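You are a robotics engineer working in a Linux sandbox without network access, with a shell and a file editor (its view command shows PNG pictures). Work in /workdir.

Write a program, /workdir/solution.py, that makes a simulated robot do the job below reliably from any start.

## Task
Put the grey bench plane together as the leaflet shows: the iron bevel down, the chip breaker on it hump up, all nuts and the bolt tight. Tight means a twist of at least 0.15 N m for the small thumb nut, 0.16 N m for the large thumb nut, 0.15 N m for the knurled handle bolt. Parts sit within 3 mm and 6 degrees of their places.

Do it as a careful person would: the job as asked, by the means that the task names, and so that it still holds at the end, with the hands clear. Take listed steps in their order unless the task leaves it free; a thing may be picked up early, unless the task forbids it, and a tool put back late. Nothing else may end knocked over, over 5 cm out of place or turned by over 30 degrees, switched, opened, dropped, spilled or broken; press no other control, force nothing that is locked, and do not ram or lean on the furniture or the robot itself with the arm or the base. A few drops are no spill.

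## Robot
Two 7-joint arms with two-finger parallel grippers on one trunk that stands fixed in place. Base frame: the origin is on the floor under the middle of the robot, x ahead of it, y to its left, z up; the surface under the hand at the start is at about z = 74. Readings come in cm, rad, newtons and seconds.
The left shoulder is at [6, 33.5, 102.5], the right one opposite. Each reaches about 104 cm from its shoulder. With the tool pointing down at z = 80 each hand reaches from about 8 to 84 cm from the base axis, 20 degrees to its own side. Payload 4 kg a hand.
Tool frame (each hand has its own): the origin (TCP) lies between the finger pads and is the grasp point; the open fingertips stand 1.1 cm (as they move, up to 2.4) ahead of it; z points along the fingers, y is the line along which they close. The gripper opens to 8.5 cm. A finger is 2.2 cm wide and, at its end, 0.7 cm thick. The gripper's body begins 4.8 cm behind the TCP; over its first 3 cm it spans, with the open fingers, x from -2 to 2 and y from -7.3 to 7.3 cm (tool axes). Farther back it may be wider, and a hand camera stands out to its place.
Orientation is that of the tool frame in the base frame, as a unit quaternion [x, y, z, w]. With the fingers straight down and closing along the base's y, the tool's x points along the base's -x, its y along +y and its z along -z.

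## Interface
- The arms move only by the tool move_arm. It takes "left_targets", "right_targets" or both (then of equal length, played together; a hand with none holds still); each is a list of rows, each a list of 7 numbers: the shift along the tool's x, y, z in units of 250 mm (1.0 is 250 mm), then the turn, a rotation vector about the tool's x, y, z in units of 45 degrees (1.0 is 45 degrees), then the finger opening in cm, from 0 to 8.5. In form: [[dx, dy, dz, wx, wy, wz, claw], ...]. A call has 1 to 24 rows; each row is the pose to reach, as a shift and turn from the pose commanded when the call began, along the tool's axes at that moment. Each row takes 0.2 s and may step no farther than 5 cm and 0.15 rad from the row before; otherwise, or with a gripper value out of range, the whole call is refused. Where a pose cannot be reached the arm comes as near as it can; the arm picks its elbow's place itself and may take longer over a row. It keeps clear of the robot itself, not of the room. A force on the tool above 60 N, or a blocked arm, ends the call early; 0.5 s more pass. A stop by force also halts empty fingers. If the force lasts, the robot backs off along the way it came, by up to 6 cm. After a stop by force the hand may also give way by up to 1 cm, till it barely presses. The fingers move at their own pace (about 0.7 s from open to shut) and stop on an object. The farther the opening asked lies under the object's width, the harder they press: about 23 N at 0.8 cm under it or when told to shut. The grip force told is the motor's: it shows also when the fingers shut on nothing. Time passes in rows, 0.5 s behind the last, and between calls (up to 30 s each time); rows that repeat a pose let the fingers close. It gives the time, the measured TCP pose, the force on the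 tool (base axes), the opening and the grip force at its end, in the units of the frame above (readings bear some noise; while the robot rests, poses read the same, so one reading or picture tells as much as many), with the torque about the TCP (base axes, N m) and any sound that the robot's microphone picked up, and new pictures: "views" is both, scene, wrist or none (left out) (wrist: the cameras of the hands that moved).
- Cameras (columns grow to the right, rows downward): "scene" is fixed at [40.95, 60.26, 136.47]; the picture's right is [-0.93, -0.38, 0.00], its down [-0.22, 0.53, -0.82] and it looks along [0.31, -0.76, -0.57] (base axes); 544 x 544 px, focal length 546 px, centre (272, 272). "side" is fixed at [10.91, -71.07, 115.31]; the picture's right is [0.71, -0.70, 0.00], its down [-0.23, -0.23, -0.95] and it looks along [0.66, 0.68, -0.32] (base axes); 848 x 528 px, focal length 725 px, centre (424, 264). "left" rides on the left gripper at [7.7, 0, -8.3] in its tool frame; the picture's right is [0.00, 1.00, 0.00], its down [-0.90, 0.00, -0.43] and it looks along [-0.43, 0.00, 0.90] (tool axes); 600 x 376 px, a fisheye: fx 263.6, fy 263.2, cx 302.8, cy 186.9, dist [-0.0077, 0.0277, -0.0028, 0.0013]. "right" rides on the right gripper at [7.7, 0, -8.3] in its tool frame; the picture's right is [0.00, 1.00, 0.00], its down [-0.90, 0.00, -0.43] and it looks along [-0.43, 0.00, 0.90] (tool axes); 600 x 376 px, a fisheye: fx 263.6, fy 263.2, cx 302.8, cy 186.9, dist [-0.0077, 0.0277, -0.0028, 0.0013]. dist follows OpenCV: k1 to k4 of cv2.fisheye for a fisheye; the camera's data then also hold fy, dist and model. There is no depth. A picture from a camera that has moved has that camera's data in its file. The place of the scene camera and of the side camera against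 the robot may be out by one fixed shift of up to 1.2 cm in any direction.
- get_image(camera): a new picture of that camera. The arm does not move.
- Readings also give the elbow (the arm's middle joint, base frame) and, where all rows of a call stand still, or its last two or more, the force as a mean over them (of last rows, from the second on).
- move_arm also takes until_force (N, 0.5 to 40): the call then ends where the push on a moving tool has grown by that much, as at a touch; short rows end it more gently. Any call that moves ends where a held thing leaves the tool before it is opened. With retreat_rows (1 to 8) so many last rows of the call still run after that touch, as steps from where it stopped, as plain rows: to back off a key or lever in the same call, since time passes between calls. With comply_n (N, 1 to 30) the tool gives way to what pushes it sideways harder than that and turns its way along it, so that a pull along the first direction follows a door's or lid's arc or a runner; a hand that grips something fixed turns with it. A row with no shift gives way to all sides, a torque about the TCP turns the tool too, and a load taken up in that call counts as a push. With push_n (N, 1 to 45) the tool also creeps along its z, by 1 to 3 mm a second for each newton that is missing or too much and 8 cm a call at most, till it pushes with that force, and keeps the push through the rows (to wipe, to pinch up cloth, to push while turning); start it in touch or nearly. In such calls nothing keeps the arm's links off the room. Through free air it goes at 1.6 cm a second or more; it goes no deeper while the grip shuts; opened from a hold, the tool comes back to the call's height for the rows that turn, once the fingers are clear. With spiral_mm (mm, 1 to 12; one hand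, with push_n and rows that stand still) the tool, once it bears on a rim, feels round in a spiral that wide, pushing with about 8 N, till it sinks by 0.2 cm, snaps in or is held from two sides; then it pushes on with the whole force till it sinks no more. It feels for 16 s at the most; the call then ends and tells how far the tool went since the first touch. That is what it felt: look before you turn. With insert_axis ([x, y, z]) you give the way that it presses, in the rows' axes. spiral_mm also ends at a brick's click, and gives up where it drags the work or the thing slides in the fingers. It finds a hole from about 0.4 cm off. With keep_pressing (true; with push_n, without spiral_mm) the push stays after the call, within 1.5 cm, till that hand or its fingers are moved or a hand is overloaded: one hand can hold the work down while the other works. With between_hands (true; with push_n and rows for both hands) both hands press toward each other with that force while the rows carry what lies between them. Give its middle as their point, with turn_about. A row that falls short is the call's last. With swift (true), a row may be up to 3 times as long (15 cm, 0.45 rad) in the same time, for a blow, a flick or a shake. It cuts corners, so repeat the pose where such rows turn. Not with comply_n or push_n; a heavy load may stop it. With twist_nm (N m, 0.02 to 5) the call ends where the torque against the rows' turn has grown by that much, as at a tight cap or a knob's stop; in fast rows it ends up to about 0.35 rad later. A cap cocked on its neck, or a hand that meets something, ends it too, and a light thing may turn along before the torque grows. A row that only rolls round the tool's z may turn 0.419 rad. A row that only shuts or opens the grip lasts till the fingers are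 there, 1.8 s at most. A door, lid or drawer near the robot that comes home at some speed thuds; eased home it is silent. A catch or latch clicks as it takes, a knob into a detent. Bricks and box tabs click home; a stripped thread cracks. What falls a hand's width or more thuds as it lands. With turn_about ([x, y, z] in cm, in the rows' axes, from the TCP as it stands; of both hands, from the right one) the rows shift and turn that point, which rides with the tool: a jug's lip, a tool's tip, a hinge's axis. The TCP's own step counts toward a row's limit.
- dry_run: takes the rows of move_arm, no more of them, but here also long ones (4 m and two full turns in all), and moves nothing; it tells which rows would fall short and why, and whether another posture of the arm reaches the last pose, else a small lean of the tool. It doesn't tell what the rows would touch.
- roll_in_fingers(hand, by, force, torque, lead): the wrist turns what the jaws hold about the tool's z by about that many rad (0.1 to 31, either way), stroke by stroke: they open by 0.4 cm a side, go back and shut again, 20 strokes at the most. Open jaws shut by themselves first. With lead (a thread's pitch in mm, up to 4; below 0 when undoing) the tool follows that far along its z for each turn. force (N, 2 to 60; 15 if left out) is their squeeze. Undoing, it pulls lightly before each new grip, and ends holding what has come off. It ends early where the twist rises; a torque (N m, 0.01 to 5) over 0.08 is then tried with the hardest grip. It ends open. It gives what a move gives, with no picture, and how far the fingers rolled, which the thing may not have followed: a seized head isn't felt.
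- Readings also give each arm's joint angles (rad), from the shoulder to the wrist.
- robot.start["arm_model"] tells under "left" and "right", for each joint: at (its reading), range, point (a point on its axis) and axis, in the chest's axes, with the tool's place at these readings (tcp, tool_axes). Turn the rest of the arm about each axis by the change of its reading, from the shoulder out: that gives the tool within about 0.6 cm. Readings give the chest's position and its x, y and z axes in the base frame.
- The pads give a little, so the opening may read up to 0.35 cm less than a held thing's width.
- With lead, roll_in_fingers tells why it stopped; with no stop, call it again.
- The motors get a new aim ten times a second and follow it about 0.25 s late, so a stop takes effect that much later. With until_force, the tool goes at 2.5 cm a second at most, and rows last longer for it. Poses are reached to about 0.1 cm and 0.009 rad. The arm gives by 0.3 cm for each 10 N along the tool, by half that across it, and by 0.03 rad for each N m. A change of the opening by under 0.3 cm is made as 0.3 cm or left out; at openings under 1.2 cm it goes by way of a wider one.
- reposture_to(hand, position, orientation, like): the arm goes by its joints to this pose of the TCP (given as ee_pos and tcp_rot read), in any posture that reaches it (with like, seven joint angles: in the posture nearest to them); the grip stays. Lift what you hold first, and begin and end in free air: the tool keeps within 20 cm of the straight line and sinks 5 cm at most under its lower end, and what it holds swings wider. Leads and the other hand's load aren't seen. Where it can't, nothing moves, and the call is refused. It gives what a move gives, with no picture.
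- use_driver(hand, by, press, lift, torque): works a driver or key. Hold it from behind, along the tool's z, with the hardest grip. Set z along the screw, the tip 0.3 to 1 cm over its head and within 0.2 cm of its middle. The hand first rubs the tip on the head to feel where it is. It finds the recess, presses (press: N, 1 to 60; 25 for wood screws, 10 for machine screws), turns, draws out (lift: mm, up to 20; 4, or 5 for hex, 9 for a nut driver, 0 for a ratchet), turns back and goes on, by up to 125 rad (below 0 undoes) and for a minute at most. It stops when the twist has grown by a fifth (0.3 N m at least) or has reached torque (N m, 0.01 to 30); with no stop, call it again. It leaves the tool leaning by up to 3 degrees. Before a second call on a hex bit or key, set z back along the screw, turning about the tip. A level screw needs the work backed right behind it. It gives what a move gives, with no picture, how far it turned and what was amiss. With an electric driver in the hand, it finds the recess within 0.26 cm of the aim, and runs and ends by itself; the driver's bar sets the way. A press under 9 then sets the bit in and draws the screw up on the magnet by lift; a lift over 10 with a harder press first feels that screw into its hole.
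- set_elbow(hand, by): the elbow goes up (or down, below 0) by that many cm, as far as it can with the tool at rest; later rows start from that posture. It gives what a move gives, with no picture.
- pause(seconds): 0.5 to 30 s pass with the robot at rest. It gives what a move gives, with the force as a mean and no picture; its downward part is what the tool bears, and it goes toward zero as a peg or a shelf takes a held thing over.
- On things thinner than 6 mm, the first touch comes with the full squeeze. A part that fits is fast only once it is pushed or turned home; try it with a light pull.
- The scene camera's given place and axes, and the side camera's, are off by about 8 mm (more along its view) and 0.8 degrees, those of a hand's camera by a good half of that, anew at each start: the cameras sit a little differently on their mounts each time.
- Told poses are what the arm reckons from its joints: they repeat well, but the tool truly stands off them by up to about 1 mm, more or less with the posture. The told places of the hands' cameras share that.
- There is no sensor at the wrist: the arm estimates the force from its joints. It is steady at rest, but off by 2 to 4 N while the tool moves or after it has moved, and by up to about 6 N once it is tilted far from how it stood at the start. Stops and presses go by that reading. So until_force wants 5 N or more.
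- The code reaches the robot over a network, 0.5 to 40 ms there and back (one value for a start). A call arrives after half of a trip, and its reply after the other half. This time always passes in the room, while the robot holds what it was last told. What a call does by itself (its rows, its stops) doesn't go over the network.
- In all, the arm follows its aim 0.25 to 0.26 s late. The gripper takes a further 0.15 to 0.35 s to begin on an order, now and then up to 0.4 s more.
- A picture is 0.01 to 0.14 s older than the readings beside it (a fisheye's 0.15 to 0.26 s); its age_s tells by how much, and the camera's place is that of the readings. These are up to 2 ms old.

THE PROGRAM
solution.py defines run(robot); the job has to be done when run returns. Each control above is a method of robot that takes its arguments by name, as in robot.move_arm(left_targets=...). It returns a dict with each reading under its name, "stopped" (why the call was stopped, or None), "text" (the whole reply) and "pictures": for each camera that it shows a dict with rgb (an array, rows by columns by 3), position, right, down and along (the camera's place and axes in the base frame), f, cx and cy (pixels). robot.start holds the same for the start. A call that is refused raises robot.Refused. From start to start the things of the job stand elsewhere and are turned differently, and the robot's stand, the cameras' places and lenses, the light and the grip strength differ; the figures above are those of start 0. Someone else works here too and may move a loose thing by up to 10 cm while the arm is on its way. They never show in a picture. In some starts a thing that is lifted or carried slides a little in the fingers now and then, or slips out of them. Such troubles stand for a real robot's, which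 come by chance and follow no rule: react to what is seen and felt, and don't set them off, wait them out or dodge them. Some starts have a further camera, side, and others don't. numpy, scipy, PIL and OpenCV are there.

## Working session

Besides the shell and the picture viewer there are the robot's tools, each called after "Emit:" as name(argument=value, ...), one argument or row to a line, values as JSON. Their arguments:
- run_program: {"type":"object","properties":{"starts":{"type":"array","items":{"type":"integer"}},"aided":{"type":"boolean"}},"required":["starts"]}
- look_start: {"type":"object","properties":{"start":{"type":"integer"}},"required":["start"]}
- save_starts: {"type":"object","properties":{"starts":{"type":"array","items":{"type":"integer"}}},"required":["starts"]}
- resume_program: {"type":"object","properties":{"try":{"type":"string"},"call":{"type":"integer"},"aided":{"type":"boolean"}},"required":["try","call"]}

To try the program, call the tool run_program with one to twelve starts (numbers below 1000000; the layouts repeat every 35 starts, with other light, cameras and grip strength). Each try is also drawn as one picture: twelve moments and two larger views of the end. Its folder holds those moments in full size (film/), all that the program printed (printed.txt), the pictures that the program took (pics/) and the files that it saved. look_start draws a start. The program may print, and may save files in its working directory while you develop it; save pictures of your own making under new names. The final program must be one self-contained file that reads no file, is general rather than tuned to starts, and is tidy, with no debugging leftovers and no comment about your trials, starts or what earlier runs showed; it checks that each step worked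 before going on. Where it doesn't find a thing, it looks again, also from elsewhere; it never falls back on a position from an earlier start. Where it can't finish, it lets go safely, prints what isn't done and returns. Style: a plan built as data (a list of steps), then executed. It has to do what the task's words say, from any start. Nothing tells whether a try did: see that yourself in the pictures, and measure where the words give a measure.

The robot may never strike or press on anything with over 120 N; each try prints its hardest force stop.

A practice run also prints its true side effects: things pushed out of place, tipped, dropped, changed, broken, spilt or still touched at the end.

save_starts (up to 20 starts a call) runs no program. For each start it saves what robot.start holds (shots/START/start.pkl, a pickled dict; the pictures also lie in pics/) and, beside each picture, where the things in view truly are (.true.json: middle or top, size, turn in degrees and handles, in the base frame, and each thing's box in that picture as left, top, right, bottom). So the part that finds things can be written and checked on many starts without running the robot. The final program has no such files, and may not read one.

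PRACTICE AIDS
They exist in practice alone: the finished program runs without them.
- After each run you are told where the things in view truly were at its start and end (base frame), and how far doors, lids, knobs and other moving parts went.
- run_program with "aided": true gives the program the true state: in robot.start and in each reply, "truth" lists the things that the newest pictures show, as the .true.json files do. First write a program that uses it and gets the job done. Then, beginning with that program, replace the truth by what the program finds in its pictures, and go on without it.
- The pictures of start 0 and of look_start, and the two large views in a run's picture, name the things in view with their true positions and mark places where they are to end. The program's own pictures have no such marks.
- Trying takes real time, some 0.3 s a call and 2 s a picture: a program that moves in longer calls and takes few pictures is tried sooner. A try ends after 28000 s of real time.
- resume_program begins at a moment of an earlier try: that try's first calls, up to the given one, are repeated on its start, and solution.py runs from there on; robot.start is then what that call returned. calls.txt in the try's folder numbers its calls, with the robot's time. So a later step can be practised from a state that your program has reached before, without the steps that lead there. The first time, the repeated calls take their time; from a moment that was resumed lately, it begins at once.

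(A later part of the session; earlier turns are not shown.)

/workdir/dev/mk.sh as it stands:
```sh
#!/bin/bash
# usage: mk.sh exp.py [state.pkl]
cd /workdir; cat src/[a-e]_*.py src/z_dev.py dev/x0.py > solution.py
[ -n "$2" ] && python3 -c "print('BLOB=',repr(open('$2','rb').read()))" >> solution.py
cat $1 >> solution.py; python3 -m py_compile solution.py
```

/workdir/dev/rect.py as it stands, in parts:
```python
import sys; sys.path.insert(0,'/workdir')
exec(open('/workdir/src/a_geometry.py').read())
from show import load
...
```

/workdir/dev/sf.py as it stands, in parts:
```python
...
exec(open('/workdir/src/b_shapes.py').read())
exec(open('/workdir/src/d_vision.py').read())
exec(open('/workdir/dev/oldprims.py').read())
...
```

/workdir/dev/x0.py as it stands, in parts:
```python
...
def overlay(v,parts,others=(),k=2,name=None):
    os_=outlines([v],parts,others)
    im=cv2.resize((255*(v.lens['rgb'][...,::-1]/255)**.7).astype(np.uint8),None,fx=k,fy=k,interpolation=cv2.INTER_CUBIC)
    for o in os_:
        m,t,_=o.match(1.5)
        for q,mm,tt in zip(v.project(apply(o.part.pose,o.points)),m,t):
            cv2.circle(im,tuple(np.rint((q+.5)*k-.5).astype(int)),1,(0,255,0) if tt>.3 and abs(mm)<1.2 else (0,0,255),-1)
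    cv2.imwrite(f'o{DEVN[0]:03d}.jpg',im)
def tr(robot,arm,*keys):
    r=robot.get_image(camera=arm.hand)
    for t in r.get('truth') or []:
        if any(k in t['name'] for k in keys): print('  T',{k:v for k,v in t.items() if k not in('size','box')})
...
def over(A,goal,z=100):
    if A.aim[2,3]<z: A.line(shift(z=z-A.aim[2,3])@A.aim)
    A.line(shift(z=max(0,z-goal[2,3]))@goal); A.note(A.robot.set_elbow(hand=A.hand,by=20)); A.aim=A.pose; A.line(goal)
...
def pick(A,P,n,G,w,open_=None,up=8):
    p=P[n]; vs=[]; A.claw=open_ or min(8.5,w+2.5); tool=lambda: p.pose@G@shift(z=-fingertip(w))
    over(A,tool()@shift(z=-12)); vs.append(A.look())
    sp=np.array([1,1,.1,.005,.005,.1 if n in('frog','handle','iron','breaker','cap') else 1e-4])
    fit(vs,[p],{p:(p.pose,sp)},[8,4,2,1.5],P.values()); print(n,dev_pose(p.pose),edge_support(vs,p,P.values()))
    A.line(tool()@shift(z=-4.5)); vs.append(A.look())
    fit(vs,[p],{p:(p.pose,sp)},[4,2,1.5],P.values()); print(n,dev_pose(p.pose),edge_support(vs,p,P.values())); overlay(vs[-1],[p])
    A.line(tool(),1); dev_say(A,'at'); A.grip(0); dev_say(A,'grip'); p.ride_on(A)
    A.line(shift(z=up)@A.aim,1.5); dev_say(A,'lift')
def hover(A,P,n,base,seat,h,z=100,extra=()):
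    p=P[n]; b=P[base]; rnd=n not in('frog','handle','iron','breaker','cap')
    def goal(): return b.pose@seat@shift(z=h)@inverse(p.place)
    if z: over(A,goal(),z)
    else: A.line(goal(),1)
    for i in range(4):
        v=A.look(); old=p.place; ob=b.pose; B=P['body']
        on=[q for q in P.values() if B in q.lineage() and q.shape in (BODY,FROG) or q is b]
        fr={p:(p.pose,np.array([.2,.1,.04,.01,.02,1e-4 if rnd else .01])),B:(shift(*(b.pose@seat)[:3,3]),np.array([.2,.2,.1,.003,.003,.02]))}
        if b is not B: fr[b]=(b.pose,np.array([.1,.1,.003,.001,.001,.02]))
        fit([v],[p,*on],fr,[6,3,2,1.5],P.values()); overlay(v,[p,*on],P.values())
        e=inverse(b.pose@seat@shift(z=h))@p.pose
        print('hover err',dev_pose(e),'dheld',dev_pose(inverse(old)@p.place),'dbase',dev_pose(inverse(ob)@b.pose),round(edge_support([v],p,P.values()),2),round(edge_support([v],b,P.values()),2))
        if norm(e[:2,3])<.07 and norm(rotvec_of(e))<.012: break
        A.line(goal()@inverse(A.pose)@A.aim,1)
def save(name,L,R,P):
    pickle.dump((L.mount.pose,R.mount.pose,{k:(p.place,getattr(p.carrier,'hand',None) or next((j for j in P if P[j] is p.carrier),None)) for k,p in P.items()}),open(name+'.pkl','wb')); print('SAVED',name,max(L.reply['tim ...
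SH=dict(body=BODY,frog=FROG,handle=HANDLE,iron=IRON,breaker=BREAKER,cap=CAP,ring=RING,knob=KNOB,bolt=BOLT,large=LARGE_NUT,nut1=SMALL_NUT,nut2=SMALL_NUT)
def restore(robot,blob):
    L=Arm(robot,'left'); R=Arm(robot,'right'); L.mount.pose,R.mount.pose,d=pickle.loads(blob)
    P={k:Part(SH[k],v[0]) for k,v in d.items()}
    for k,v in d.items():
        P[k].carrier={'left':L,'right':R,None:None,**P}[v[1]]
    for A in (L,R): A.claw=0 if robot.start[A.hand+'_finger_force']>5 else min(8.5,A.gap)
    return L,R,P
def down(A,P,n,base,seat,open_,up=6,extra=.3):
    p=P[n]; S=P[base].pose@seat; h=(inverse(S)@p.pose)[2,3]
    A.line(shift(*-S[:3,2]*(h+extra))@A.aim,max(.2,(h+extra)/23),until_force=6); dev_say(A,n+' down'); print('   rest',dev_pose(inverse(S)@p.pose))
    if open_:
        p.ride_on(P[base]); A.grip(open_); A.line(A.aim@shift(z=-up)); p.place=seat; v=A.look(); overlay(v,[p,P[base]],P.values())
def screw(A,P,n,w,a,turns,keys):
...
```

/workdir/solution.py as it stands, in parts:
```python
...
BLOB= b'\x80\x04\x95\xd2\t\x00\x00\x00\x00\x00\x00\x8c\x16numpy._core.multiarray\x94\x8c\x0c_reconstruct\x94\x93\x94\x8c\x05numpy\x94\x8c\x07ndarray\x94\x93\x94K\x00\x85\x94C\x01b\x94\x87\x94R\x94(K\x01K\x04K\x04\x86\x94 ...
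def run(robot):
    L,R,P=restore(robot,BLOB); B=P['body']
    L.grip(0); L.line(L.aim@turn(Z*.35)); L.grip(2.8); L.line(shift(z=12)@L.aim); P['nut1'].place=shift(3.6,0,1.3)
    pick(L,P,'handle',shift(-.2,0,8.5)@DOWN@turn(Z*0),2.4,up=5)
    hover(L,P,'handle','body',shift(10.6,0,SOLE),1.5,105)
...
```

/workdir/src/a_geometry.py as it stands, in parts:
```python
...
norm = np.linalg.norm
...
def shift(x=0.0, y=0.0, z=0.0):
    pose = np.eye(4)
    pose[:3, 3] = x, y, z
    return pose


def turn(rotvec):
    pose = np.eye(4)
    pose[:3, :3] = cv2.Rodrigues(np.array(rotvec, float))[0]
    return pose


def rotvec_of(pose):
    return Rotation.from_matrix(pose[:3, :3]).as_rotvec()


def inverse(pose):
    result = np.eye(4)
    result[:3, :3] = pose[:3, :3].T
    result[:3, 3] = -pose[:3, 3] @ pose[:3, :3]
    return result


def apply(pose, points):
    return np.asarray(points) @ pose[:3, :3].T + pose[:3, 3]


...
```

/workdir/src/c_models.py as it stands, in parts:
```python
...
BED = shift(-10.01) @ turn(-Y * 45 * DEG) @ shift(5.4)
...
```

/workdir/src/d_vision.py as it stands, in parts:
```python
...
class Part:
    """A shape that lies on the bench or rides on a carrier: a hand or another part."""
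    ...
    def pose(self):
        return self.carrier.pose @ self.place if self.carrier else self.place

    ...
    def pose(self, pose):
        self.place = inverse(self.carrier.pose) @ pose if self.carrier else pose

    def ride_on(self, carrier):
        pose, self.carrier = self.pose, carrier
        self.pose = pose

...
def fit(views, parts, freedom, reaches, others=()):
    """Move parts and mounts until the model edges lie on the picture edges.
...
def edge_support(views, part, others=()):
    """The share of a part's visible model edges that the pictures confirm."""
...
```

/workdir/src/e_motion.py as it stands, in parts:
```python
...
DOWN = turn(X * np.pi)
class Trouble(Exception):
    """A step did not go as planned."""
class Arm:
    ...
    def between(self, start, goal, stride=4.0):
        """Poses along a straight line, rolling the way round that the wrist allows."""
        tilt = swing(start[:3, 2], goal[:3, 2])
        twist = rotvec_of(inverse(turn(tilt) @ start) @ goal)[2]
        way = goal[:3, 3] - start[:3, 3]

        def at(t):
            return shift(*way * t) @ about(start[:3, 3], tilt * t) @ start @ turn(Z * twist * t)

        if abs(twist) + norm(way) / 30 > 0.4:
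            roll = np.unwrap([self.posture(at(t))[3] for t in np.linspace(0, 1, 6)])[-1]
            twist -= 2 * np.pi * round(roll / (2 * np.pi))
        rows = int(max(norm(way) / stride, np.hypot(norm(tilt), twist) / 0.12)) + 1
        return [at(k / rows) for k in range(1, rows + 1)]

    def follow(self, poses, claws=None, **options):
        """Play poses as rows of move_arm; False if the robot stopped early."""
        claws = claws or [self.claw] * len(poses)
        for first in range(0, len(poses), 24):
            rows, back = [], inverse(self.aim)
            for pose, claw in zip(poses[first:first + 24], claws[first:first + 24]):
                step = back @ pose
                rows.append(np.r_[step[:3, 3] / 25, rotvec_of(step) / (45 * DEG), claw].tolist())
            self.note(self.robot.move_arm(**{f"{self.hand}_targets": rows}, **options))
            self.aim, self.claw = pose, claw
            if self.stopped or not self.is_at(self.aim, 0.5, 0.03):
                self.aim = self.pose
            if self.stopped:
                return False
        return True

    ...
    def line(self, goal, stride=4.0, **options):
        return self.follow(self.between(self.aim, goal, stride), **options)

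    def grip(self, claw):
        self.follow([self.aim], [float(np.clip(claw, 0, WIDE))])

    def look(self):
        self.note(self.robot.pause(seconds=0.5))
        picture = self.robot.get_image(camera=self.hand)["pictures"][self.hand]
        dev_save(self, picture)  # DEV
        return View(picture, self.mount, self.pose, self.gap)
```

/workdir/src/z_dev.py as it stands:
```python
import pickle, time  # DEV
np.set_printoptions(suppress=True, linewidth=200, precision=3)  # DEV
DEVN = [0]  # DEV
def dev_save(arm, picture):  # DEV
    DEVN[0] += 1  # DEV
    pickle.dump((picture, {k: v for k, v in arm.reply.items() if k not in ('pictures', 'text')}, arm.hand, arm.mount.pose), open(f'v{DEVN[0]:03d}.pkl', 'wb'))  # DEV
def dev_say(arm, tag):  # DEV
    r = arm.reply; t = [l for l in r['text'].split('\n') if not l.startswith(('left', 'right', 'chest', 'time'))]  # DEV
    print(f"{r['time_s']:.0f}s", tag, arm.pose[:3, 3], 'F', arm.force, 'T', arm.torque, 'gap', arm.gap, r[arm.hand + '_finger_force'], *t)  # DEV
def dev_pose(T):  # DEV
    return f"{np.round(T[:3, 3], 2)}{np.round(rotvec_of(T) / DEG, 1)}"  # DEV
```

```bash
cd /workdir; cat runs/013*/printed.txt | head -24
```

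```text
handle [62.2  -6.55 73.99][-0.   0.1  2.6] 0.7099172
handle [62.19 -6.57 73.99][-0.   0.2  2.9] 0.7700907
408s at [61.95 -6.53 84.93] F [ 0.1 -0.4  2.6] T [0.1  0.09 0.18] gap 4.87 0.1
409s grip [61.96 -6.52 84.99] F [ 0.4 -0.7  1.9] T [0.1  0.14 0.06] gap 2.39 37.0
410s lift [61.99 -6.49 89.93] F [ 2.9 -0.8 -1.2] T [0.05 0.49 0.06] gap 2.39 36.8
hover err [-0.02  0.15 -0.04][-0.2 -0.4 -0.1] dheld [0.06 0.08 0.  ][-0.1 -0.3  0.1] dbase [ 0.04 -0.03  0.03][-0.   0.  -0.2] 0.58 0.84
hover err [0.07 0.05 0.07][ 0.2  0.2 -0.3] dheld [ 0.02  0.01 -0.  ][ 0.1 -0.  -0.1] dbase [-0.04 -0.01 -0.02][ 0. -0.  0.] 0.6 0.88
hover err [-0.05 -0.04 -0.06][-0.2  0.1  0.2] dheld [-0.02  0.03 -0.  ][ 0.2 -0.1 -0. ] dbase [ 0.02  0.   -0.01][-0.  0. -0.] 0.6 0.89
426s handle down [55.28  1.72 85.48] F [2.7 1.7 5. ] T [0.01 0.08 0.13] gap 2.39 37.1
   rest [-0.14  0.09 -0.05][0.3 0.1 0.3]
  T {'name': 'plane handle', 'centre': [55.3, 1.4, 80.2], 'yaw': -91.0, 'tilt': 0, 'foot_top_z': [74.5, 85.9]}
bolt [ 65.99 -18.56  74.59][-0.  0. -0.] 0.6634968
bolt [ 65.97 -18.54  74.59][-0.  0.  0.] 0.7024649
449s at [ 65.97 -18.52  89.19] F [-0.3  0.5 -1.4] T [-0.1  -0.06 -0.05] gap 4.72 0.1
450s grip [ 65.92 -18.52  89.3 ] F [-0.3  0.7 -1.8] T [-0.15 -0.02  0.06] gap 2.21 36.9
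452s lift [ 66.01 -18.48  97.23] F [-0.3  0.5 -2. ] T [-0.03 -0.16 -0.04] gap 2.21 37.6
hover err [ 0.09 -0.05  0.07][-0.1  0.1  0.1] dheld [0.03 0.01 0.  ][ 0.1 -0.   0. ] dbase [ 0.03  0.05 -0.08][ 0.  -0.1 -0.3] 0.76 0.73
hover err [-0.01  0.06  0.07][0.1 0.1 0. ] dheld [-0.01 -0.01  0.01][ 0.1 -0.  -0. ] dbase [-0.03 -0.05 -0.02][-0.  -0.   0.1] 0.77 0.7
466s bolt down [55.31  1.38 89.2 ] F [-0.7  1.3 -1.1] T [-0.27 -0.18 -0.04] gap 2.21 36.9 stopped in row 23 (right hand): the force on the tool changed by as much as was asked; the commanded pose now lies on the row's line, as far along as the tool got
   rest [-0.02  0.07  0.79][0.1 0.1 0. ]
  T {'name': 'knurled handle bolt', 'centre': [55.3, 1.4, 81.1], 'yaw': -89.0, 'tilt': 0, 'foot_top_z': [74.5, 87.7]}
SAVED s3 465.6
[([55.3, 1.4, 81.1], -175.0)]
0.7 1.8 tq 0.06 [-1.  -4.8  0.1] [([55.2, 1.4, 81.0], 15.0)] 
```

```bash
cd /workdir
cat > /tmp/e.py <<'EOF'
def run(robot):
    L,R,P=restore(robot,BLOB); B=P['body']
    L.grip(0); L.line(L.aim@turn(Z*.35)); L.grip(2.8); L.line(shift(z=12)@L.aim); P['nut1'].place=shift(3.6,0,1.3)
    for n,G,w,h,key in (('iron',shift(2.5,0,-.2),5.1,0,'iron'),('breaker',shift(1.1,0,-.25),5.1,.26,'blued'),('cap',shift(3.2,0,.1),2.45,.44,'lever')):
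        pick(L,P,n,G@DOWN,w,w+1.5,up=5)
        hover(L,P,n,'frog',BED@shift(z=h),3.2-h,98)
        down(L,P,n,'frog',BED@shift(z=h),w+1); tr(robot,L,key,'frog','body')
    pick(L,P,'large',shift(z=.45)@DOWN,3.18)
    hover(L,P,'large','frog',BED@shift(z=2.15),1,98)
    down(L,P,'large','frog',BED@shift(z=1.28),None)
    save('s3',L,R,P)
    screw(L,P,'large',3.18,1,7,['large','body']); tr(robot,L,'iron','blued','lever','frog','body')
EOF
dev/mk.sh /tmp/e.py runs/011_start11/s2.pkl
```

```text
(no output)
```

Emit:
resume_program(
  try="011_start11",
  call=164,
  aided=true,
)

```text
start 11: the simulator could not run this start; take another
```

```bash
cd /workdir; cat runs/014*/printed.txt | cut -c1-150| head -54
```

```text
iron [64.07 42.57 75.66][ -0.    0.  -89.8] 0.96684176
iron [63.98 42.56 75.69][ -0.    0.  -89.9] 0.9088859
408s at [64.11 40.1  77.71] F [-0.1 -1.4  0.7] T [0.19 0.02 0.07] gap 6.59 0.1
410s grip [64.1  40.12 78.23] F [-3.4 -1.1  8.8] T [ 0.   -0.03  0.01] gap 0.0 26.6
411s lift [64.07 40.15 80.91] F [ 1.8 -1.9 -0.2] T [ 0.1   0.18 -0.09] gap 0.0 29.8 stopped in row 3 (left hand): the held thing left the tool; the co
hover err [-0.23  0.1  -0.01][ 0.   0.2 -0.1] dheld [-0. -0. -0.][-0.   0.1  0.1] dbase [ 0. -0. -0.][ 0. -0. -0.] 0.17 0.0
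hover err [-7.16  1.35 -5.32][ 0.2  1.3 -0. ] dheld [ 0.03  0.04 -0.  ][0.  0.  0.2] dbase [ 0.01  0.01 -0.  ][-0.  0.  0.] 0.16 0.01
hover err [-1.579e+13  3.444e+12 -1.816e+13][ 4.1 26.9  0.5] dheld [ 0.   -0.02 -0.  ][-0.   0.  -0.1] dbase [-290.73 -596.82 4162.44][-0.   0.  -0.1]
```

```bash
cd /workdir
cd runs/014*; ls; cat printed.txt | cut -c1-260; python3 -c "
import cv2,numpy as np,glob
f=sorted(glob.glob('o*.jpg')); print(f)
ims=[cv2.imread(x)[:,150:1050] for x in f[:4]]
cv2.imwrite('/tmp/a.png',cv2.resize(np.vstack([np.hstack(ims[:2]),np.hstack(ims[2:])]),None,fx=.8,fy=.8))"
```

```text
o002.jpg
o003.jpg
o004.jpg
o005.jpg
pics
printed.txt
solution.py
v001.pkl
v002.pkl
v003.pkl
v004.pkl
v005.pkl
iron [64.07 42.57 75.66][ -0.    0.  -89.8] 0.96684176
iron [63.98 42.56 75.69][ -0.    0.  -89.9] 0.9088859
408s at [64.11 40.1  77.71] F [-0.1 -1.4  0.7] T [0.19 0.02 0.07] gap 6.59 0.1
410s grip [64.1  40.12 78.23] F [-3.4 -1.1  8.8] T [ 0.   -0.03  0.01] gap 0.0 26.6
411s lift [64.07 40.15 80.91] F [ 1.8 -1.9 -0.2] T [ 0.1   0.18 -0.09] gap 0.0 29.8 stopped in row 3 (left hand): the held thing left the tool; the commanded pose is now the measured one
hover err [-0.23  0.1  -0.01][ 0.   0.2 -0.1] dheld [-0. -0. -0.][-0.   0.1  0.1] dbase [ 0. -0. -0.][ 0. -0. -0.] 0.17 0.0
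hover err [-7.16  1.35 -5.32][ 0.2  1.3 -0. ] dheld [ 0.03  0.04 -0.  ][0.  0.  0.2] dbase [ 0.01  0.01 -0.  ][-0.  0.  0.] 0.16 0.01
hover err [-1.579e+13  3.444e+12 -1.816e+13][ 4.1 26.9  0.5] dheld [ 0.   -0.02 -0.  ][-0.   0.  -0.1] dbase [-290.73 -596.82 4162.44][-0.   0.  -0.1] 0.04 0.0
['o002.jpg', 'o003.jpg', 'o004.jpg', 'o005.jpg']
```

View /tmp/a.png

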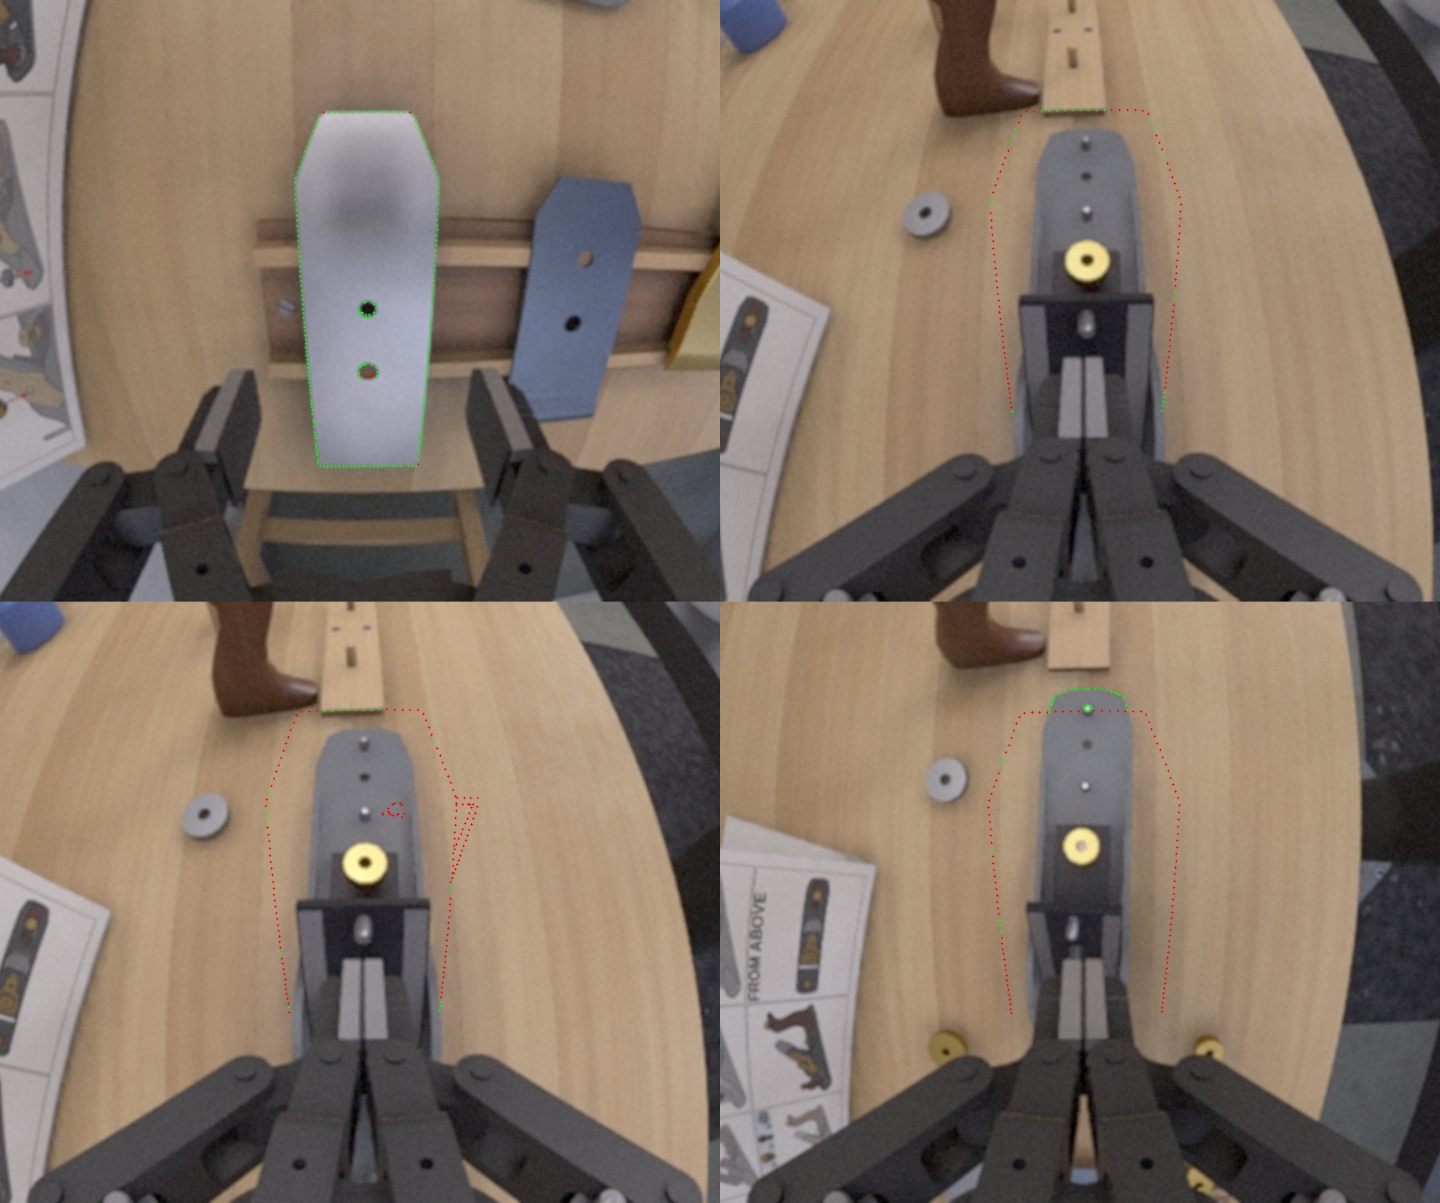

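```bash
cd /workdir; python3 - <<'EOF'
p='src/a_geometry.py'; s=open(p).read()
s=s.replace('''def inverse(pose):
    result = np.eye(4)
    result[:3, :3] = pose[:3, :3].T
    result[:3, 3] = -pose[:3, 3] @ pose[:3, :3]
    return result
''','''def inverse(pose):
    """The inverse of a pose, freed of rounding errors."""
    left, _, right = np.linalg.svd(pose[:3, :3].T)
    result = np.eye(4)
    result[:3, :3] = left @ right
    result[:3, 3] = -result[:3, :3] @ pose[:3, 3]
    return result
''')
open(p,'w').write(s)
p='src/e_motion.py'; s=open(p).read()
s=s.replace('''        way = goal[:3, 3] - start[:3, 3]
''','''        way = goal[:3, 3] - start[:3, 3]
        if not norm(way) < 200:
            raise Trouble("a goal lies outside the workspace")
''')
open(p,'w').write(s)
p='dev/x0.py'; s=open(p).read()
s=s.replace('''    if z: over(A,goal(),z)
''','''    if n in('iron','breaker','cap'):
        over(A,goal()@shift(0,7,-2),z); vs=[A.look()]; A.line(goal()@shift(0,-7,-2)); vs.append(A.look()); B=P['body']; ob=b.pose
        fit(vs,[B,b],{B:(shift(*(b.pose@seat)[:3,3]),np.array([.2,.2,.1,.003,.003,.02])),b:(b.pose,np.array([.1,.1,.003,.001,.001,.02])*(1 if n=='iron' else .01))},[6,3,2,1.5],P.values()); overlay(vs[1],[B,b,p],P.values())
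        print('side',dev_pose(inverse(ob)@b.pose),dev_pose(b.place),edge_support(vs,b,P.values())); A.line(goal()@shift(z=-2)); A.line(goal())
    elif z: over(A,goal(),z)
''')
s=s.replace("A.grip(0); dev_say(A,'grip'); p.ride_on(A)","A.grip(0); dev_say(A,'grip'); p.ride_on(A); assert abs(A.gap-w)<.5")
s=s.replace("sp=np.array([1,1,.1,","sp=np.array([1,1,.005,")
open(p,'w').write(s)
EOF
cat >> src/z_dev.py <<'EOF'
import faulthandler  # DEV
def dev_watchdog(seconds): faulthandler.dump_traceback_later(seconds, exit=True, file=open('watchdog.txt', 'w'))  # DEV
EOF
sed -i 's/^def run(robot):/def run(robot):\n    dev_watchdog(900)/; s/shift(2.5,0,-.2)/shift(2.5,0,-.5)/; s/shift(1.1,0,-.25)/shift(1.1,0,-.55)/; s/shift(3.2,0,.1)/shift(3.2,0,.05)/' /tmp/e.py
dev/mk.sh /tmp/e.py runs/011_start11/s2.pkl
```

```text
(no output)
```

Emit:
resume_program(
  try="011_start11",
  call=164,
  aided=true,
)

```text
start 11: the program crashed; ended at 437 s after 37 calls; force stops 0; side effects: np iron is still touched; picture: runs/015_start11/film.png
truly, at the start (base frame, cm): grey plane body middle [55.5, 11.9, 77.6], turned -91.0 degrees; plane frog middle [44.5, -11.8, 75.2], turned -90.0 degrees; plane handle middle [62.4, -6.6, 79.7], turned 3.0 degrees; new plane iron middle [64.0, 40.2, 75.7], turned -90.0 degrees; blued chip breaker middle [55.0, 40.1, 75.9], turned -90.0 degrees; brass lever cap middle [45.7, 38.2, 76.0], turned -96.0 degrees; steel knob ring middle [65.3, 3.5, 74.4], turned 109.0 degrees; plane knob middle [60.1, -29.1, 76.6], turned 110.0 degrees; small thumb nut middle [64.7, 13.7, 74.9], turned 32.0 degrees; knurled handle bolt middle [66.0, -18.5, 81.2], turned -90.0 degrees; large thumb nut middle [65.8, 23.8, 74.7], turned 136.0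 degrees; small thumb nut middle [46.2, 22.7, 74.9], turned -104.0 degrees; narrow chip breaker middle [56.0, -39.0, 75.6], turned -90.0 degrees; wide chip breaker middle [47.0, -39.0, 75.6], turned -90.0 degrees; medium chip breaker middle [65.0, -39.0, 75.6], turned -90.0 degrees; plane leaflet middle [86.1, 27.2, 87.3], turned -105.0 degrees
truly, at the end (base frame, cm): grey plane body middle [55.5, 11.9, 77.6], turned -91.0 degrees; plane frog middle [55.6, 12.8, 75.7], turned -91.0 degrees; plane handle middle [62.4, -6.6, 79.7], turned 3.0 degrees; new plane iron middle [48.3, 14.5, 129.9], turned -90.0 degrees; blued chip breaker middle [55.0, 40.1, 75.9], turned -90.0 degrees; brass lever cap middle [45.7, 38.2, 76.0], turned -96.0 degrees; steel knob ring middle [65.3, 3.5, 74.4], turned 109.0 degrees; plane knob middle [60.1, -29.1, 76.6], turned 110.0 degrees; small thumb nut middle [55.4, 8.3, 76.2], turned 151.0 degrees; knurled handle bolt middle [66.0, -18.5, 81.2], turned -90.0 degrees; large thumb nut middle [65.8, 23.8, 74.7], turned 136.0 degrees; small thumb nut middle [46.2, 22.7, 74.9], turned -104.0 degrees; wide chip breaker middle [47.0, -39.0, 75.6], turned -90.0 degrees; narrow chip breaker middle [56.0, -39.0, 75.6], turned -90.0 degrees
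iron [63.95 42.54 75.6 ][  0.    0.  -89.8] 0.9704691
iron [63.96 42.56 75.6 ][  0.1   0.1 -89.8] 0.95651066
406s at [63.92 40.02 77.21] F [ 1.8  0.3 -0.2] T [-0.13  0.15  0.31] gap 6.59 0.1
408s grip [63.94 40.02 77.25] F [ 1.7  0.3 -0.1] T [-0.14  0.13  0.25] gap 5.08 36.3
409s lift [63.92 40.05 82.25] F [-0.7 -0.9 -0.5] T [0.11 0.02 0.07] gap 5.08 36.7
side [-0.14  0.02  0.  ][-0.1  0.  -0.2] [3.66 0.07 0.5 ][ 0.2 -0.1 -0.3] 0.6985593
hover err [-1.67  0.15  0.2 ][-0.1  0.5 -0.2] dheld [-0.06 -0.05  0.03][-0.  -0.3 -0.2] dbase [ 0.  0. -0.][ 0.  0. -0.] 0.72 0.0
hover err [-32.22   6.27 -27.05][ 1.3  9.3 -0.1] dheld [0.02 0.02 0.01][0.  0.1 0. ] dbase [ 0.01 -0.03  0.04][ 0. -0.  0.] 0.77 0.02
hover err [-1.309e+12  2.873e+11 -1.505e+12][ 7.6 32.4 -0.6] dheld [ 0.03 -0.01 -0.  ][0.  0.2 0.1] dbase [ 0.  0. -0.][-0. -0.  0.] 0.79 0.0
Traceback (most recent call last):
  File "solution.py", line 671, in run
    hover(L,P,n,'frog',BED@shift(z=h),3.2-h,98)
    ~~~~~^^^^^^^^^^^^^^^^^^^^^^^^^^^^^^^^^^^^^^
  File "solution.py", line 637, in hover
    A.line(goal()@inverse(A.pose)@A.aim,1)
    ~~~~~~^^^^^^^^^^^^^^^^^^^^^^^^^^^^^^^^
  File "solution.py", line 546, in line
    return self.follow(self.between(self.aim, goal, stride), **options)
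                       ~~~~~~~~~~~~^^^^^^^^^^^^^^^^^^^^^^^^
  File "solution.py", line 514, in between
    raise Trouble("a goal lies outside the workspace")
<run_path>.Trouble: a goal lies outside the workspace
```

```bash
cd /workdir; cat runs/015*/printed.txt | cut -c1-150| head -54
```

```text
iron [63.95 42.54 75.6 ][  0.    0.  -89.8] 0.9704691
iron [63.96 42.56 75.6 ][  0.1   0.1 -89.8] 0.95651066
406s at [63.92 40.02 77.21] F [ 1.8  0.3 -0.2] T [-0.13  0.15  0.31] gap 6.59 0.1
408s grip [63.94 40.02 77.25] F [ 1.7  0.3 -0.1] T [-0.14  0.13  0.25] gap 5.08 36.3
409s lift [63.92 40.05 82.25] F [-0.7 -0.9 -0.5] T [0.11 0.02 0.07] gap 5.08 36.7
side [-0.14  0.02  0.  ][-0.1  0.  -0.2] [3.66 0.07 0.5 ][ 0.2 -0.1 -0.3] 0.6985593
hover err [-1.67  0.15  0.2 ][-0.1  0.5 -0.2] dheld [-0.06 -0.05  0.03][-0.  -0.3 -0.2] dbase [ 0.  0. -0.][ 0.  0. -0.] 0.72 0.0
hover err [-32.22   6.27 -27.05][ 1.3  9.3 -0.1] dheld [0.02 0.02 0.01][0.  0.1 0. ] dbase [ 0.01 -0.03  0.04][ 0. -0.  0.] 0.77 0.02
hover err [-1.309e+12  2.873e+11 -1.505e+12][ 7.6 32.4 -0.6] dheld [ 0.03 -0.01 -0.  ][0.  0.2 0.1] dbase [ 0.  0. -0.][-0. -0.  0.] 0.79 0.0
Traceback (most recent call last):
  File "solution.py", line 671, in run
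    hover(L,P,n,'frog',BED@shift(z=h),3.2-h,98)
    ~~~~~^^^^^^^^^^^^^^^^^^^^^^^^^^^^^^^^^^^^^^
  File "solution.py", line 637, in hover
    A.line(goal()@inverse(A.pose)@A.aim,1)
    ~~~~~~^^^^^^^^^^^^^^^^^^^^^^^^^^^^^^^^
  File "solution.py", line 546, in line
    return self.follow(self.between(self.aim, goal, stride), **options)
                       ~~~~~~~~~~~~^^^^^^^^^^^^^^^^^^^^^^^^
  File "solution.py", line 514, in between
    raise Trouble("a goal lies outside the workspace")
<run_path>.Trouble: a goal lies outside the workspace
```

```bash
cd /workdir; python3 - <<'EOF'
p='src/a_geometry.py'; s=open(p).read()
a=s.index('def inverse'); b=s.index('def apply')
s=s[:a]+'''def inverse(pose):
    result = np.eye(4)
    result[:3, :3] = pose[:3, :3].T
    result[:3, 3] = -pose[:3, 3] @ pose[:3, :3]
    return result


def rigid(pose):
    """A pose freed of the rounding errors that products of poses pile up."""
    return shift(*pose[:3, 3]) @ turn(rotvec_of(pose))


'''+s[b:]
open(p,'w').write(s)
p='src/d_vision.py'; s=open(p).read()
s=s.replace("self.place = inverse(self.carrier.pose) @ pose if self.carrier else pose","self.place = rigid(inverse(self.carrier.pose) @ pose if self.carrier else pose)")
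open(p,'w').write(s)
p='src/e_motion.py'; s=open(p).read()
s=s.replace("self.aim, self.claw = pose, claw","self.aim, self.claw = rigid(pose), claw")
open(p,'w').write(s)
p='dev/x0.py'; s=open(p).read()
s=s.replace("Part(SH[k],v[0])","Part(SH[k],rigid(v[0]))")
open(p,'w').write(s)
EOF
dev/mk.sh /tmp/e.py runs/011_start11/s2.pkl
```

```text
(no output)
```

Emit:
resume_program(
  try="011_start11",
  call=164,
  aided=true,
)

```text
start 11: the program ran to its end; ended at 692 s after 256 calls; force stops 0; side effects: none; picture: runs/016_start11/film.png
truly, at the start (base frame, cm): grey plane body middle [55.5, 11.9, 77.6], turned -91.0 degrees; plane frog middle [44.5, -11.8, 75.2], turned -90.0 degrees; plane handle middle [62.4, -6.6, 79.7], turned 3.0 degrees; new plane iron middle [64.0, 40.2, 75.7], turned -90.0 degrees; blued chip breaker middle [55.0, 40.1, 75.9], turned -90.0 degrees; brass lever cap middle [45.7, 38.2, 76.0], turned -96.0 degrees; steel knob ring middle [65.3, 3.5, 74.4], turned 109.0 degrees; plane knob middle [60.1, -29.1, 76.6], turned 110.0 degrees; small thumb nut middle [64.7, 13.7, 74.9], turned 32.0 degrees; knurled handle bolt middle [66.0, -18.5, 81.2], turned -90.0 degrees; large thumb nut middle [65.8, 23.8, 74.7], turned 136.0 degrees; small thumb nut middle [46.2, 22.7, 74.9], turned -104.0 degrees; narrow chip breaker middle [56.0, -39.0, 75.6], turned -90.0 degrees; wide chip breaker middle [47.0, -39.0, 75.6], turned -90.0 degrees; medium chip breaker middle [65.0, -39.0, 75.6], turned -90.0 degrees; plane leaflet middle [86.1, 27.2, 87.3], turned -105.0 degrees
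truly, at the end (base frame, cm): grey plane body middle [55.5, 11.9, 77.6], turned -91.0 degrees; plane frog middle [55.5, 12.8, 75.7], turned -91.0 degrees; plane handle middle [62.4, -6.6, 79.7], turned 3.0 degrees; new plane iron middle [55.6, 12.9, 80.0], turned -91.0 degrees; blued chip breaker middle [55.7, 18.2, 78.3], turned -91.0 degrees; brass lever cap middle [57.2, 19.5, 78.0], turned -59.0 degrees; steel knob ring middle [65.3, 3.5, 74.4], turned 109.0 degrees; plane knob middle [60.1, -29.1, 76.6], turned 110.0 degrees; small thumb nut middle [55.4, 8.3, 76.2], turned 151.0 degrees; knurled handle bolt middle [66.0, -18.5, 81.2], turned -90.0 degrees; large thumb nut middle [48.3, 21.1, 75.5], turned -34.0 degrees; small thumb nut middle [45.9, 22.8, 74.9], turned -110.0 degrees; plane leaflet middle [86.1, 27.2, 87.3], turned -105.0 degrees; wide chip breaker middle [47.0, -39.0, 75.6], turned -90.0 degrees; narrow chip breaker middle [56.0, -39.0, 75.6], turned -90.0 degrees
8] [([55.5, 11.9, 77.6], -91.0), ([48.3, 21.1, 75.5], -34.0)] 
1.8 2.8 tq 0.01 [ 0.1 -0.2 -0.3] [([55.5, 11.9, 77.6], -91.0), ([48.3, 21.1, 75.5], -34.0)] 
2.1 2.8 tq 0.02 [-0.3  1.   1.7] [([55.5, 11.9, 77.6], -91.0), ([48.3, 21.1, 75.5], -34.0)] 
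2.4 2.8 tq -0.02 [ 0.2  0.5 -1.3] [([55.5, 11.9, 77.6], -91.0), ([48.3, 21.1, 75.5], -34.0)] 
2.7 2.8 tq 0.00 [-0.5  0.2 -0.1] [([55.5, 11.9, 77.6], -91.0), ([48.3, 21.1, 75.5], -34.0)] 
3.0 2.8 tq 0.05 [-2.4 -2.   0.9] [([55.5, 11.9, 77.6], -91.0), ([48.3, 21.1, 75.5], -34.0)] 
3.3 2.8 tq 0.09 [-1.9 -1.7  0.8] [([55.5, 11.9, 77.6], -91.0), ([48.3, 21.1, 75.5], -34.0)] 
3.7 2.8 tq 0.02 [ 0.1 -0.8  3. ] [([55.5, 11.9, 77.6], -91.0), ([48.3, 21.1, 75.5], -34.0)] 
4.0 2.8 tq -0.02 [ 0.3  0.1 -0.3] [([55.5, 11.9, 77.6], -91.0), ([48.3, 21.1, 75.5], -34.0)] 
4.3 2.8 tq -0.04 [ 0.3  0.7 -0.3] [([55.5, 11.9, 77.6], -91.0), ([48.3, 21.1, 75.5], -34.0)] 
4.6 2.8 tq 0.06 [ 0.6  0.5 -0.2] [([55.5, 11.9, 77.6], -91.0), ([48.3, 21.1, 75.5], -34.0)] 
4.9 2.8 tq 0.05 [ 0.  -0.2 -0.3] [([55.5, 11.9, 77.6], -91.0), ([48.3, 21.1, 75.5], -34.0)] 
5.3 2.8 tq 0.01 [ 1.   0.1 -0.8] [([55.5, 11.9, 77.6], -91.0), ([48.3, 21.1, 75.5], -34.0)] 
5.6 2.8 tq 0.02 [ 0.2 -0.4  0.5] [([55.5, 11.9, 77.6], -91.0), ([48.3, 21.1, 75.5], -34.0)] 
5.9 2.8 tq 0.01 [ 0.4 -0.2 -0.5] [([55.5, 11.9, 77.6], -91.0), ([48.3, 21.1, 75.5], -34.0)] 
6.2 2.8 tq 0.00 [-1.1 -0.1 -0.1] [([55.5, 11.9, 77.6], -91.0), ([48.3, 21.1, 75.5], -34.0)] 
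6.5 2.8 tq 0.05 [0.5 0.1 0.1] [([55.5, 11.9, 77.6], -91.0), ([48.3, 21.1, 75.5], -34.0)] 
6.8 2.8 tq 0.02 [-0.2  0.9  0.2] [([55.5, 11.9, 77.6], -91.0), ([48.3, 21.1, 75.5], -34.0)] 
7.2 2.6 tq -0.02 [-0.1  0.1  0. ] [([55.5, 11.9, 77.6], -91.0), ([48.3, 21.1, 75.5], -34.0)] 
7.5 0.0 tq 0.01 [-0.8  0.8 -0.1] [([55.5, 11.9, 77.6], -91.0), ([48.3, 21.1, 75.5], -34.0)] 
7.8 0.0 tq 0.01 [ 0.  -0.3 -0.4] [([55.5, 11.9, 77.6], -91.0), ([48.3, 21.1, 75.5], -34.0)] 
  T {'name': 'grey plane body', 'centre': [55.5, 11.9, 77.6], 'yaw': -91.0, 'tilt': 0, 'foot_top_z': [74.0, 81.2]}
  T {'name': 'plane frog', 'centre': [55.5, 12.8, 75.7], 'yaw': -91.0, 'tilt': 45, 'foot_top_z': [68.9, 82.5]}
  T {'name': 'new plane iron', 'centre': [55.6, 12.9, 80.0], 'yaw': -91.0, 'tilt': 45, 'foot_top_z': [74.0, 85.9]}
  T {'name': 'blued chip breaker', 'centre': [55.7, 18.2, 78.3], 'yaw': -91.0, 'tilt': 36, 'foot_top_z': [74.5, 82.2]}
  T {'name': 'brass lever cap', 'centre': [57.2, 19.5, 78.0], 'yaw': -59.0, 'tilt': 34, 'foot_top_z': [74.5, 81.6]}
```

```bash
cd /workdir; cat runs/016*/printed.txt | cut -c1-150| head -54
```

```text
iron [63.95 42.56 75.6 ][  0.    0.  -89.8] 0.9705882
iron [63.95 42.56 75.6 ][  0.1   0.1 -89.8] 0.95637226
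407s at [63.94 40.   77.23] F [ 1.1 -0.3  2.2] T [0.01 0.19 0.09] gap 6.59 0.0
408s grip [63.92 40.01 77.18] F [0.7 0.1 1.9] T [-0.04  0.25  0.11] gap 5.08 36.5
410s lift [63.96 40.01 82.17] F [-0.1 -0.7 -2.1] T [ 0.09 -0.04  0.04] gap 5.08 36.8
side [-0.08  0.02 -0.02][-0.   0.1 -0.3] [3.68 0.06 0.5 ][ 0.2 -0.1 -0.4] 0.6594069
hover err [-0.1  -0.01  0.07][-0.  -0.4 -0.4] dheld [-0.05 -0.05  0.03][-0.1 -0.3 -0. ] dbase [-0.  0.  0.][ 0. -0. -0.] 0.73 0.0
hover err [ 0.05 -0.03  0.  ][-0.   0.2  0.5] dheld [ 0.01 -0.01  0.01][-0.   0.3  0. ] dbase [-0.  0.  0.][ 0.  0. -0.] 0.75 0.0
429s iron down [55.58 14.04 81.54] F [4.5 1.3 0.1] T [-0.18  0.61 -0.63] gap 5.08 36.7 stopped in row 17 (left hand): the force on the tool changed by
   rest [ 0.07 -0.01  0.39][-0.1  0.2  0.5]
  T {'name': 'grey plane body', 'centre': [55.5, 11.9, 77.6], 'yaw': -91.0, 'tilt': 0, 'foot_top_z': [74.0, 81.2]}
  T {'name': 'plane frog', 'centre': [55.6, 12.8, 75.7], 'yaw': -91.0, 'tilt': 45, 'foot_top_z': [68.9, 82.5]}
  T {'name': 'new plane iron', 'centre': [55.6, 13.0, 80.0], 'yaw': -91.0, 'tilt': 45, 'foot_top_z': [74.0, 85.9]}
breaker [54.96 40.4  75.6 ][ -0.   -0.  -89.8] 0.8471407
breaker [54.95 40.41 75.6 ][  0.1   0.1 -89.8] 0.8363427
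443s at [54.97 39.3  77.11] F [-0.3  0.6  2.8] T [-0.1   0.    0.11] gap 6.64 0.0
445s grip [54.97 39.28 77.11] F [-0.1  0.8  1.1] T [-0.28 -0.1   0.03] gap 5.08 36.5
446s lift [54.97 39.3  82.1 ] F [ 2.7 -0.9 -1. ] T [-0.03  0.37  0.06] gap 5.08 36.7
side [-0.14  0.    0.1 ][-0.  -0.1  0.1] [3.68 0.06 0.5 ][ 0.2 -0.1 -0.4] 0.4996941
hover err [-0.14  0.03  0.04][-0.  -0.6 -0.1] dheld [-0.11  0.03  0.02][ 0.  -0.8  0. ] dbase [0. 0. 0.][ 0. -0.  0.] 0.56 0.0
hover err [ 0.03 -0.06 -0.  ][ 0.2 -0.6  0.4] dheld [ 0.04 -0.03  0.02][-0.  -0.3 -0. ] dbase [-0. -0.  0.][ 0. -0.  0.] 0.55 0.0
hover err [-0.    0.04  0.03][ 0.1 -0.1 -0.4] dheld [ 0.01 -0.02  0.01][-0.  -0.2 -0.2] dbase [-0. -0.  0.][ 0. -0.  0.] 0.56 0.0
466s breaker down [55.65 16.31 81.76] F [0.8 1.2 2.5] T [ 0.13  0.35 -0.14] gap 5.08 36.4 stopped in row 9 (left hand): the force on the tool changed 
   rest [0.03 0.05 1.84][ 0.3  0.2 -0.6]
  T {'name': 'grey plane body', 'centre': [55.5, 11.9, 77.6], 'yaw': -91.0, 'tilt': 0, 'foot_top_z': [74.0, 81.2]}
  T {'name': 'plane frog', 'centre': [55.6, 12.8, 75.7], 'yaw': -91.0, 'tilt': 45, 'foot_top_z': [68.9, 82.5]}
  T {'name': 'blued chip breaker', 'centre': [55.6, 18.4, 78.4], 'yaw': -91.0, 'tilt': 37, 'foot_top_z': [74.5, 82.2]}
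cap [45.72 38.6  75.6 ][  0.1   0.  -95.7] 0.7572022
cap [45.71 38.61 75.6 ][  0.2   0.2 -95.7] 0.7103748
480s at [45.31 35.42 78.  ] F [ 1.   1.  -0.1] T [-0.44  0.1   0.08] gap 3.93 0.0
481s grip [45.32 35.42 78.02] F [2.4 0.9 1.5] T [-0.4   0.24  0.14] gap 2.52 37.5
482s lift [45.39 35.48 83.12] F [ 0.7  0.7 -2.2] T [-0.4   0.11  0.03] gap 2.52 37.2
side [ 0.11 -0.   -0.06][-0.   0.1 -0.1] [3.68 0.06 0.5 ][ 0.2 -0.1 -0.4] 0.2807633
hover err [ 0.04 -0.2  -0.02][-0.1 -0.2  0.1] dheld [ 0.04 -0.09  0.  ][ 0.1 -0.1 -0.1] dbase [ 0.04  0.01 -0.01][-0.   0.   0.1] 0.73 0.77
hover err [ 0.04 -0.02  0.03][-0.  -0.4  0.1] dheld [-0.    0.01  0.01][-0.  -0.1 -0. ] dbase [0.01 0.   0.  ][ 0.  -0.  -0.1] 0.75 0.78
500s cap down [55.62 15.31 83.53] F [ 1.7  0.8 -0.3] T [ 0.01  0.58 -0.3 ] gap 2.48 36.5 stopped in row 10 (left hand): the force on the tool changed 
   rest [-0.04  0.01  1.37][-0.   0.1  0.1]
  T {'name': 'grey plane body', 'centre': [55.5, 11.9, 77.6], 'yaw': -91.0, 'tilt': 0, 'foot_top_z': [74.0, 81.2]}
  T {'name': 'plane frog', 'centre': [55.6, 12.8, 75.7], 'yaw': -91.0, 'tilt': 45, 'foot_top_z': [68.9, 82.5]}
  T {'name': 'brass lever cap', 'centre': [55.6, 19.4, 78.1], 'yaw': -91.0, 'tilt': 35, 'foot_top_z': [74.8, 81.5]}
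large [65.72 23.79 74.  ][-0. -0.  0.] 0.57876164
large [65.72 23.81 74.  ][-0. -0.  0.] 0.6055627
516s at [65.61 23.8  76.88] F [-0.4 -0.4  0.9] T [-0.13 -0.03  0.12] gap 5.67 0.1
517s grip [65.61 23.81 76.89] F [-0.6 -0.3  0.8] T [-0.15 -0.06  0.12] gap 3.13 37.0
519s lift [65.67 23.79 84.94] F [ 1.6 -0.2 -1.5] T [-0.13  0.08 -0.01] gap 3.13 36.8
hover err [-0.07  0.01  0.06][-0.  -0.3  0.3] dheld [-0.09 -0.02  0.01][ 0.  0. -0.] dbase [ 0.04 -0.   -0.03][ 0.  -0.   0.2] 0.48 0.43
529s large down [55.68 18.86 82.56] F [-0.1  0.   1.6] T [ 0.11  0.18 -0.06] gap 3.09 37.2 stopped in row 3 (left hand): the force on the tool changed
   rest [-0.03  0.02  1.93][-0.  -0.3  0.3]
SAVED s3 528.8
[([55.5, 11.9, 77.6], -91.0), ([55.6, 17.7, 80.9], -5.0)]
0.5 2.8 tq 0.02 [-0.3  0.6  0. ] [([55.5, 11.9, 77.6], -91.0), ([55.8, 17.9, 80.9], -58.0)] 
0.8 2.8 tq -0.01 [0.9 0.2 0.1] [([55.5, 11.9, 77.6], -91.0), ([48.3, 21.1, 75.5], -34.0)] 
1.1 2.8 tq 0.01 [ 0.2  0.1 -0.5] [([55.5, 11.9, 77.6], -91.0), ([48.3, 21.1, 75.5], -34.0)] 
1.4 2.8 tq -0.01 [ 0.3  0.1 -0.8] [([55.5, 11.9, 77.6], -91.0), ([48.3, 21.1, 75.5], -34.0)] 
```

```bash
cd /workdir/runs/016*; ls o*.jpg | tr '\n' ' '; python3 -c "
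import cv2,numpy as np,glob
ims=[cv2.imread(f'o{x:03d}.jpg')[:,200:1000] for x in (4,7,9,11,14,21)]
cv2.imwrite('/tmp/a.png',cv2.resize(np.vstack([np.hstack(ims[:3]),np.hstack(ims[3:])]),None,fx=.8,fy=.8))"
```

```text
o002.jpg o004.jpg o005.jpg o006.jpg o007.jpg o009.jpg o011.jpg o012.jpg o013.jpg o014.jpg o015.jpg o017.jpg o019.jpg o020.jpg o021.jpg o022.jpg o024.jpg o025.jpg 
```

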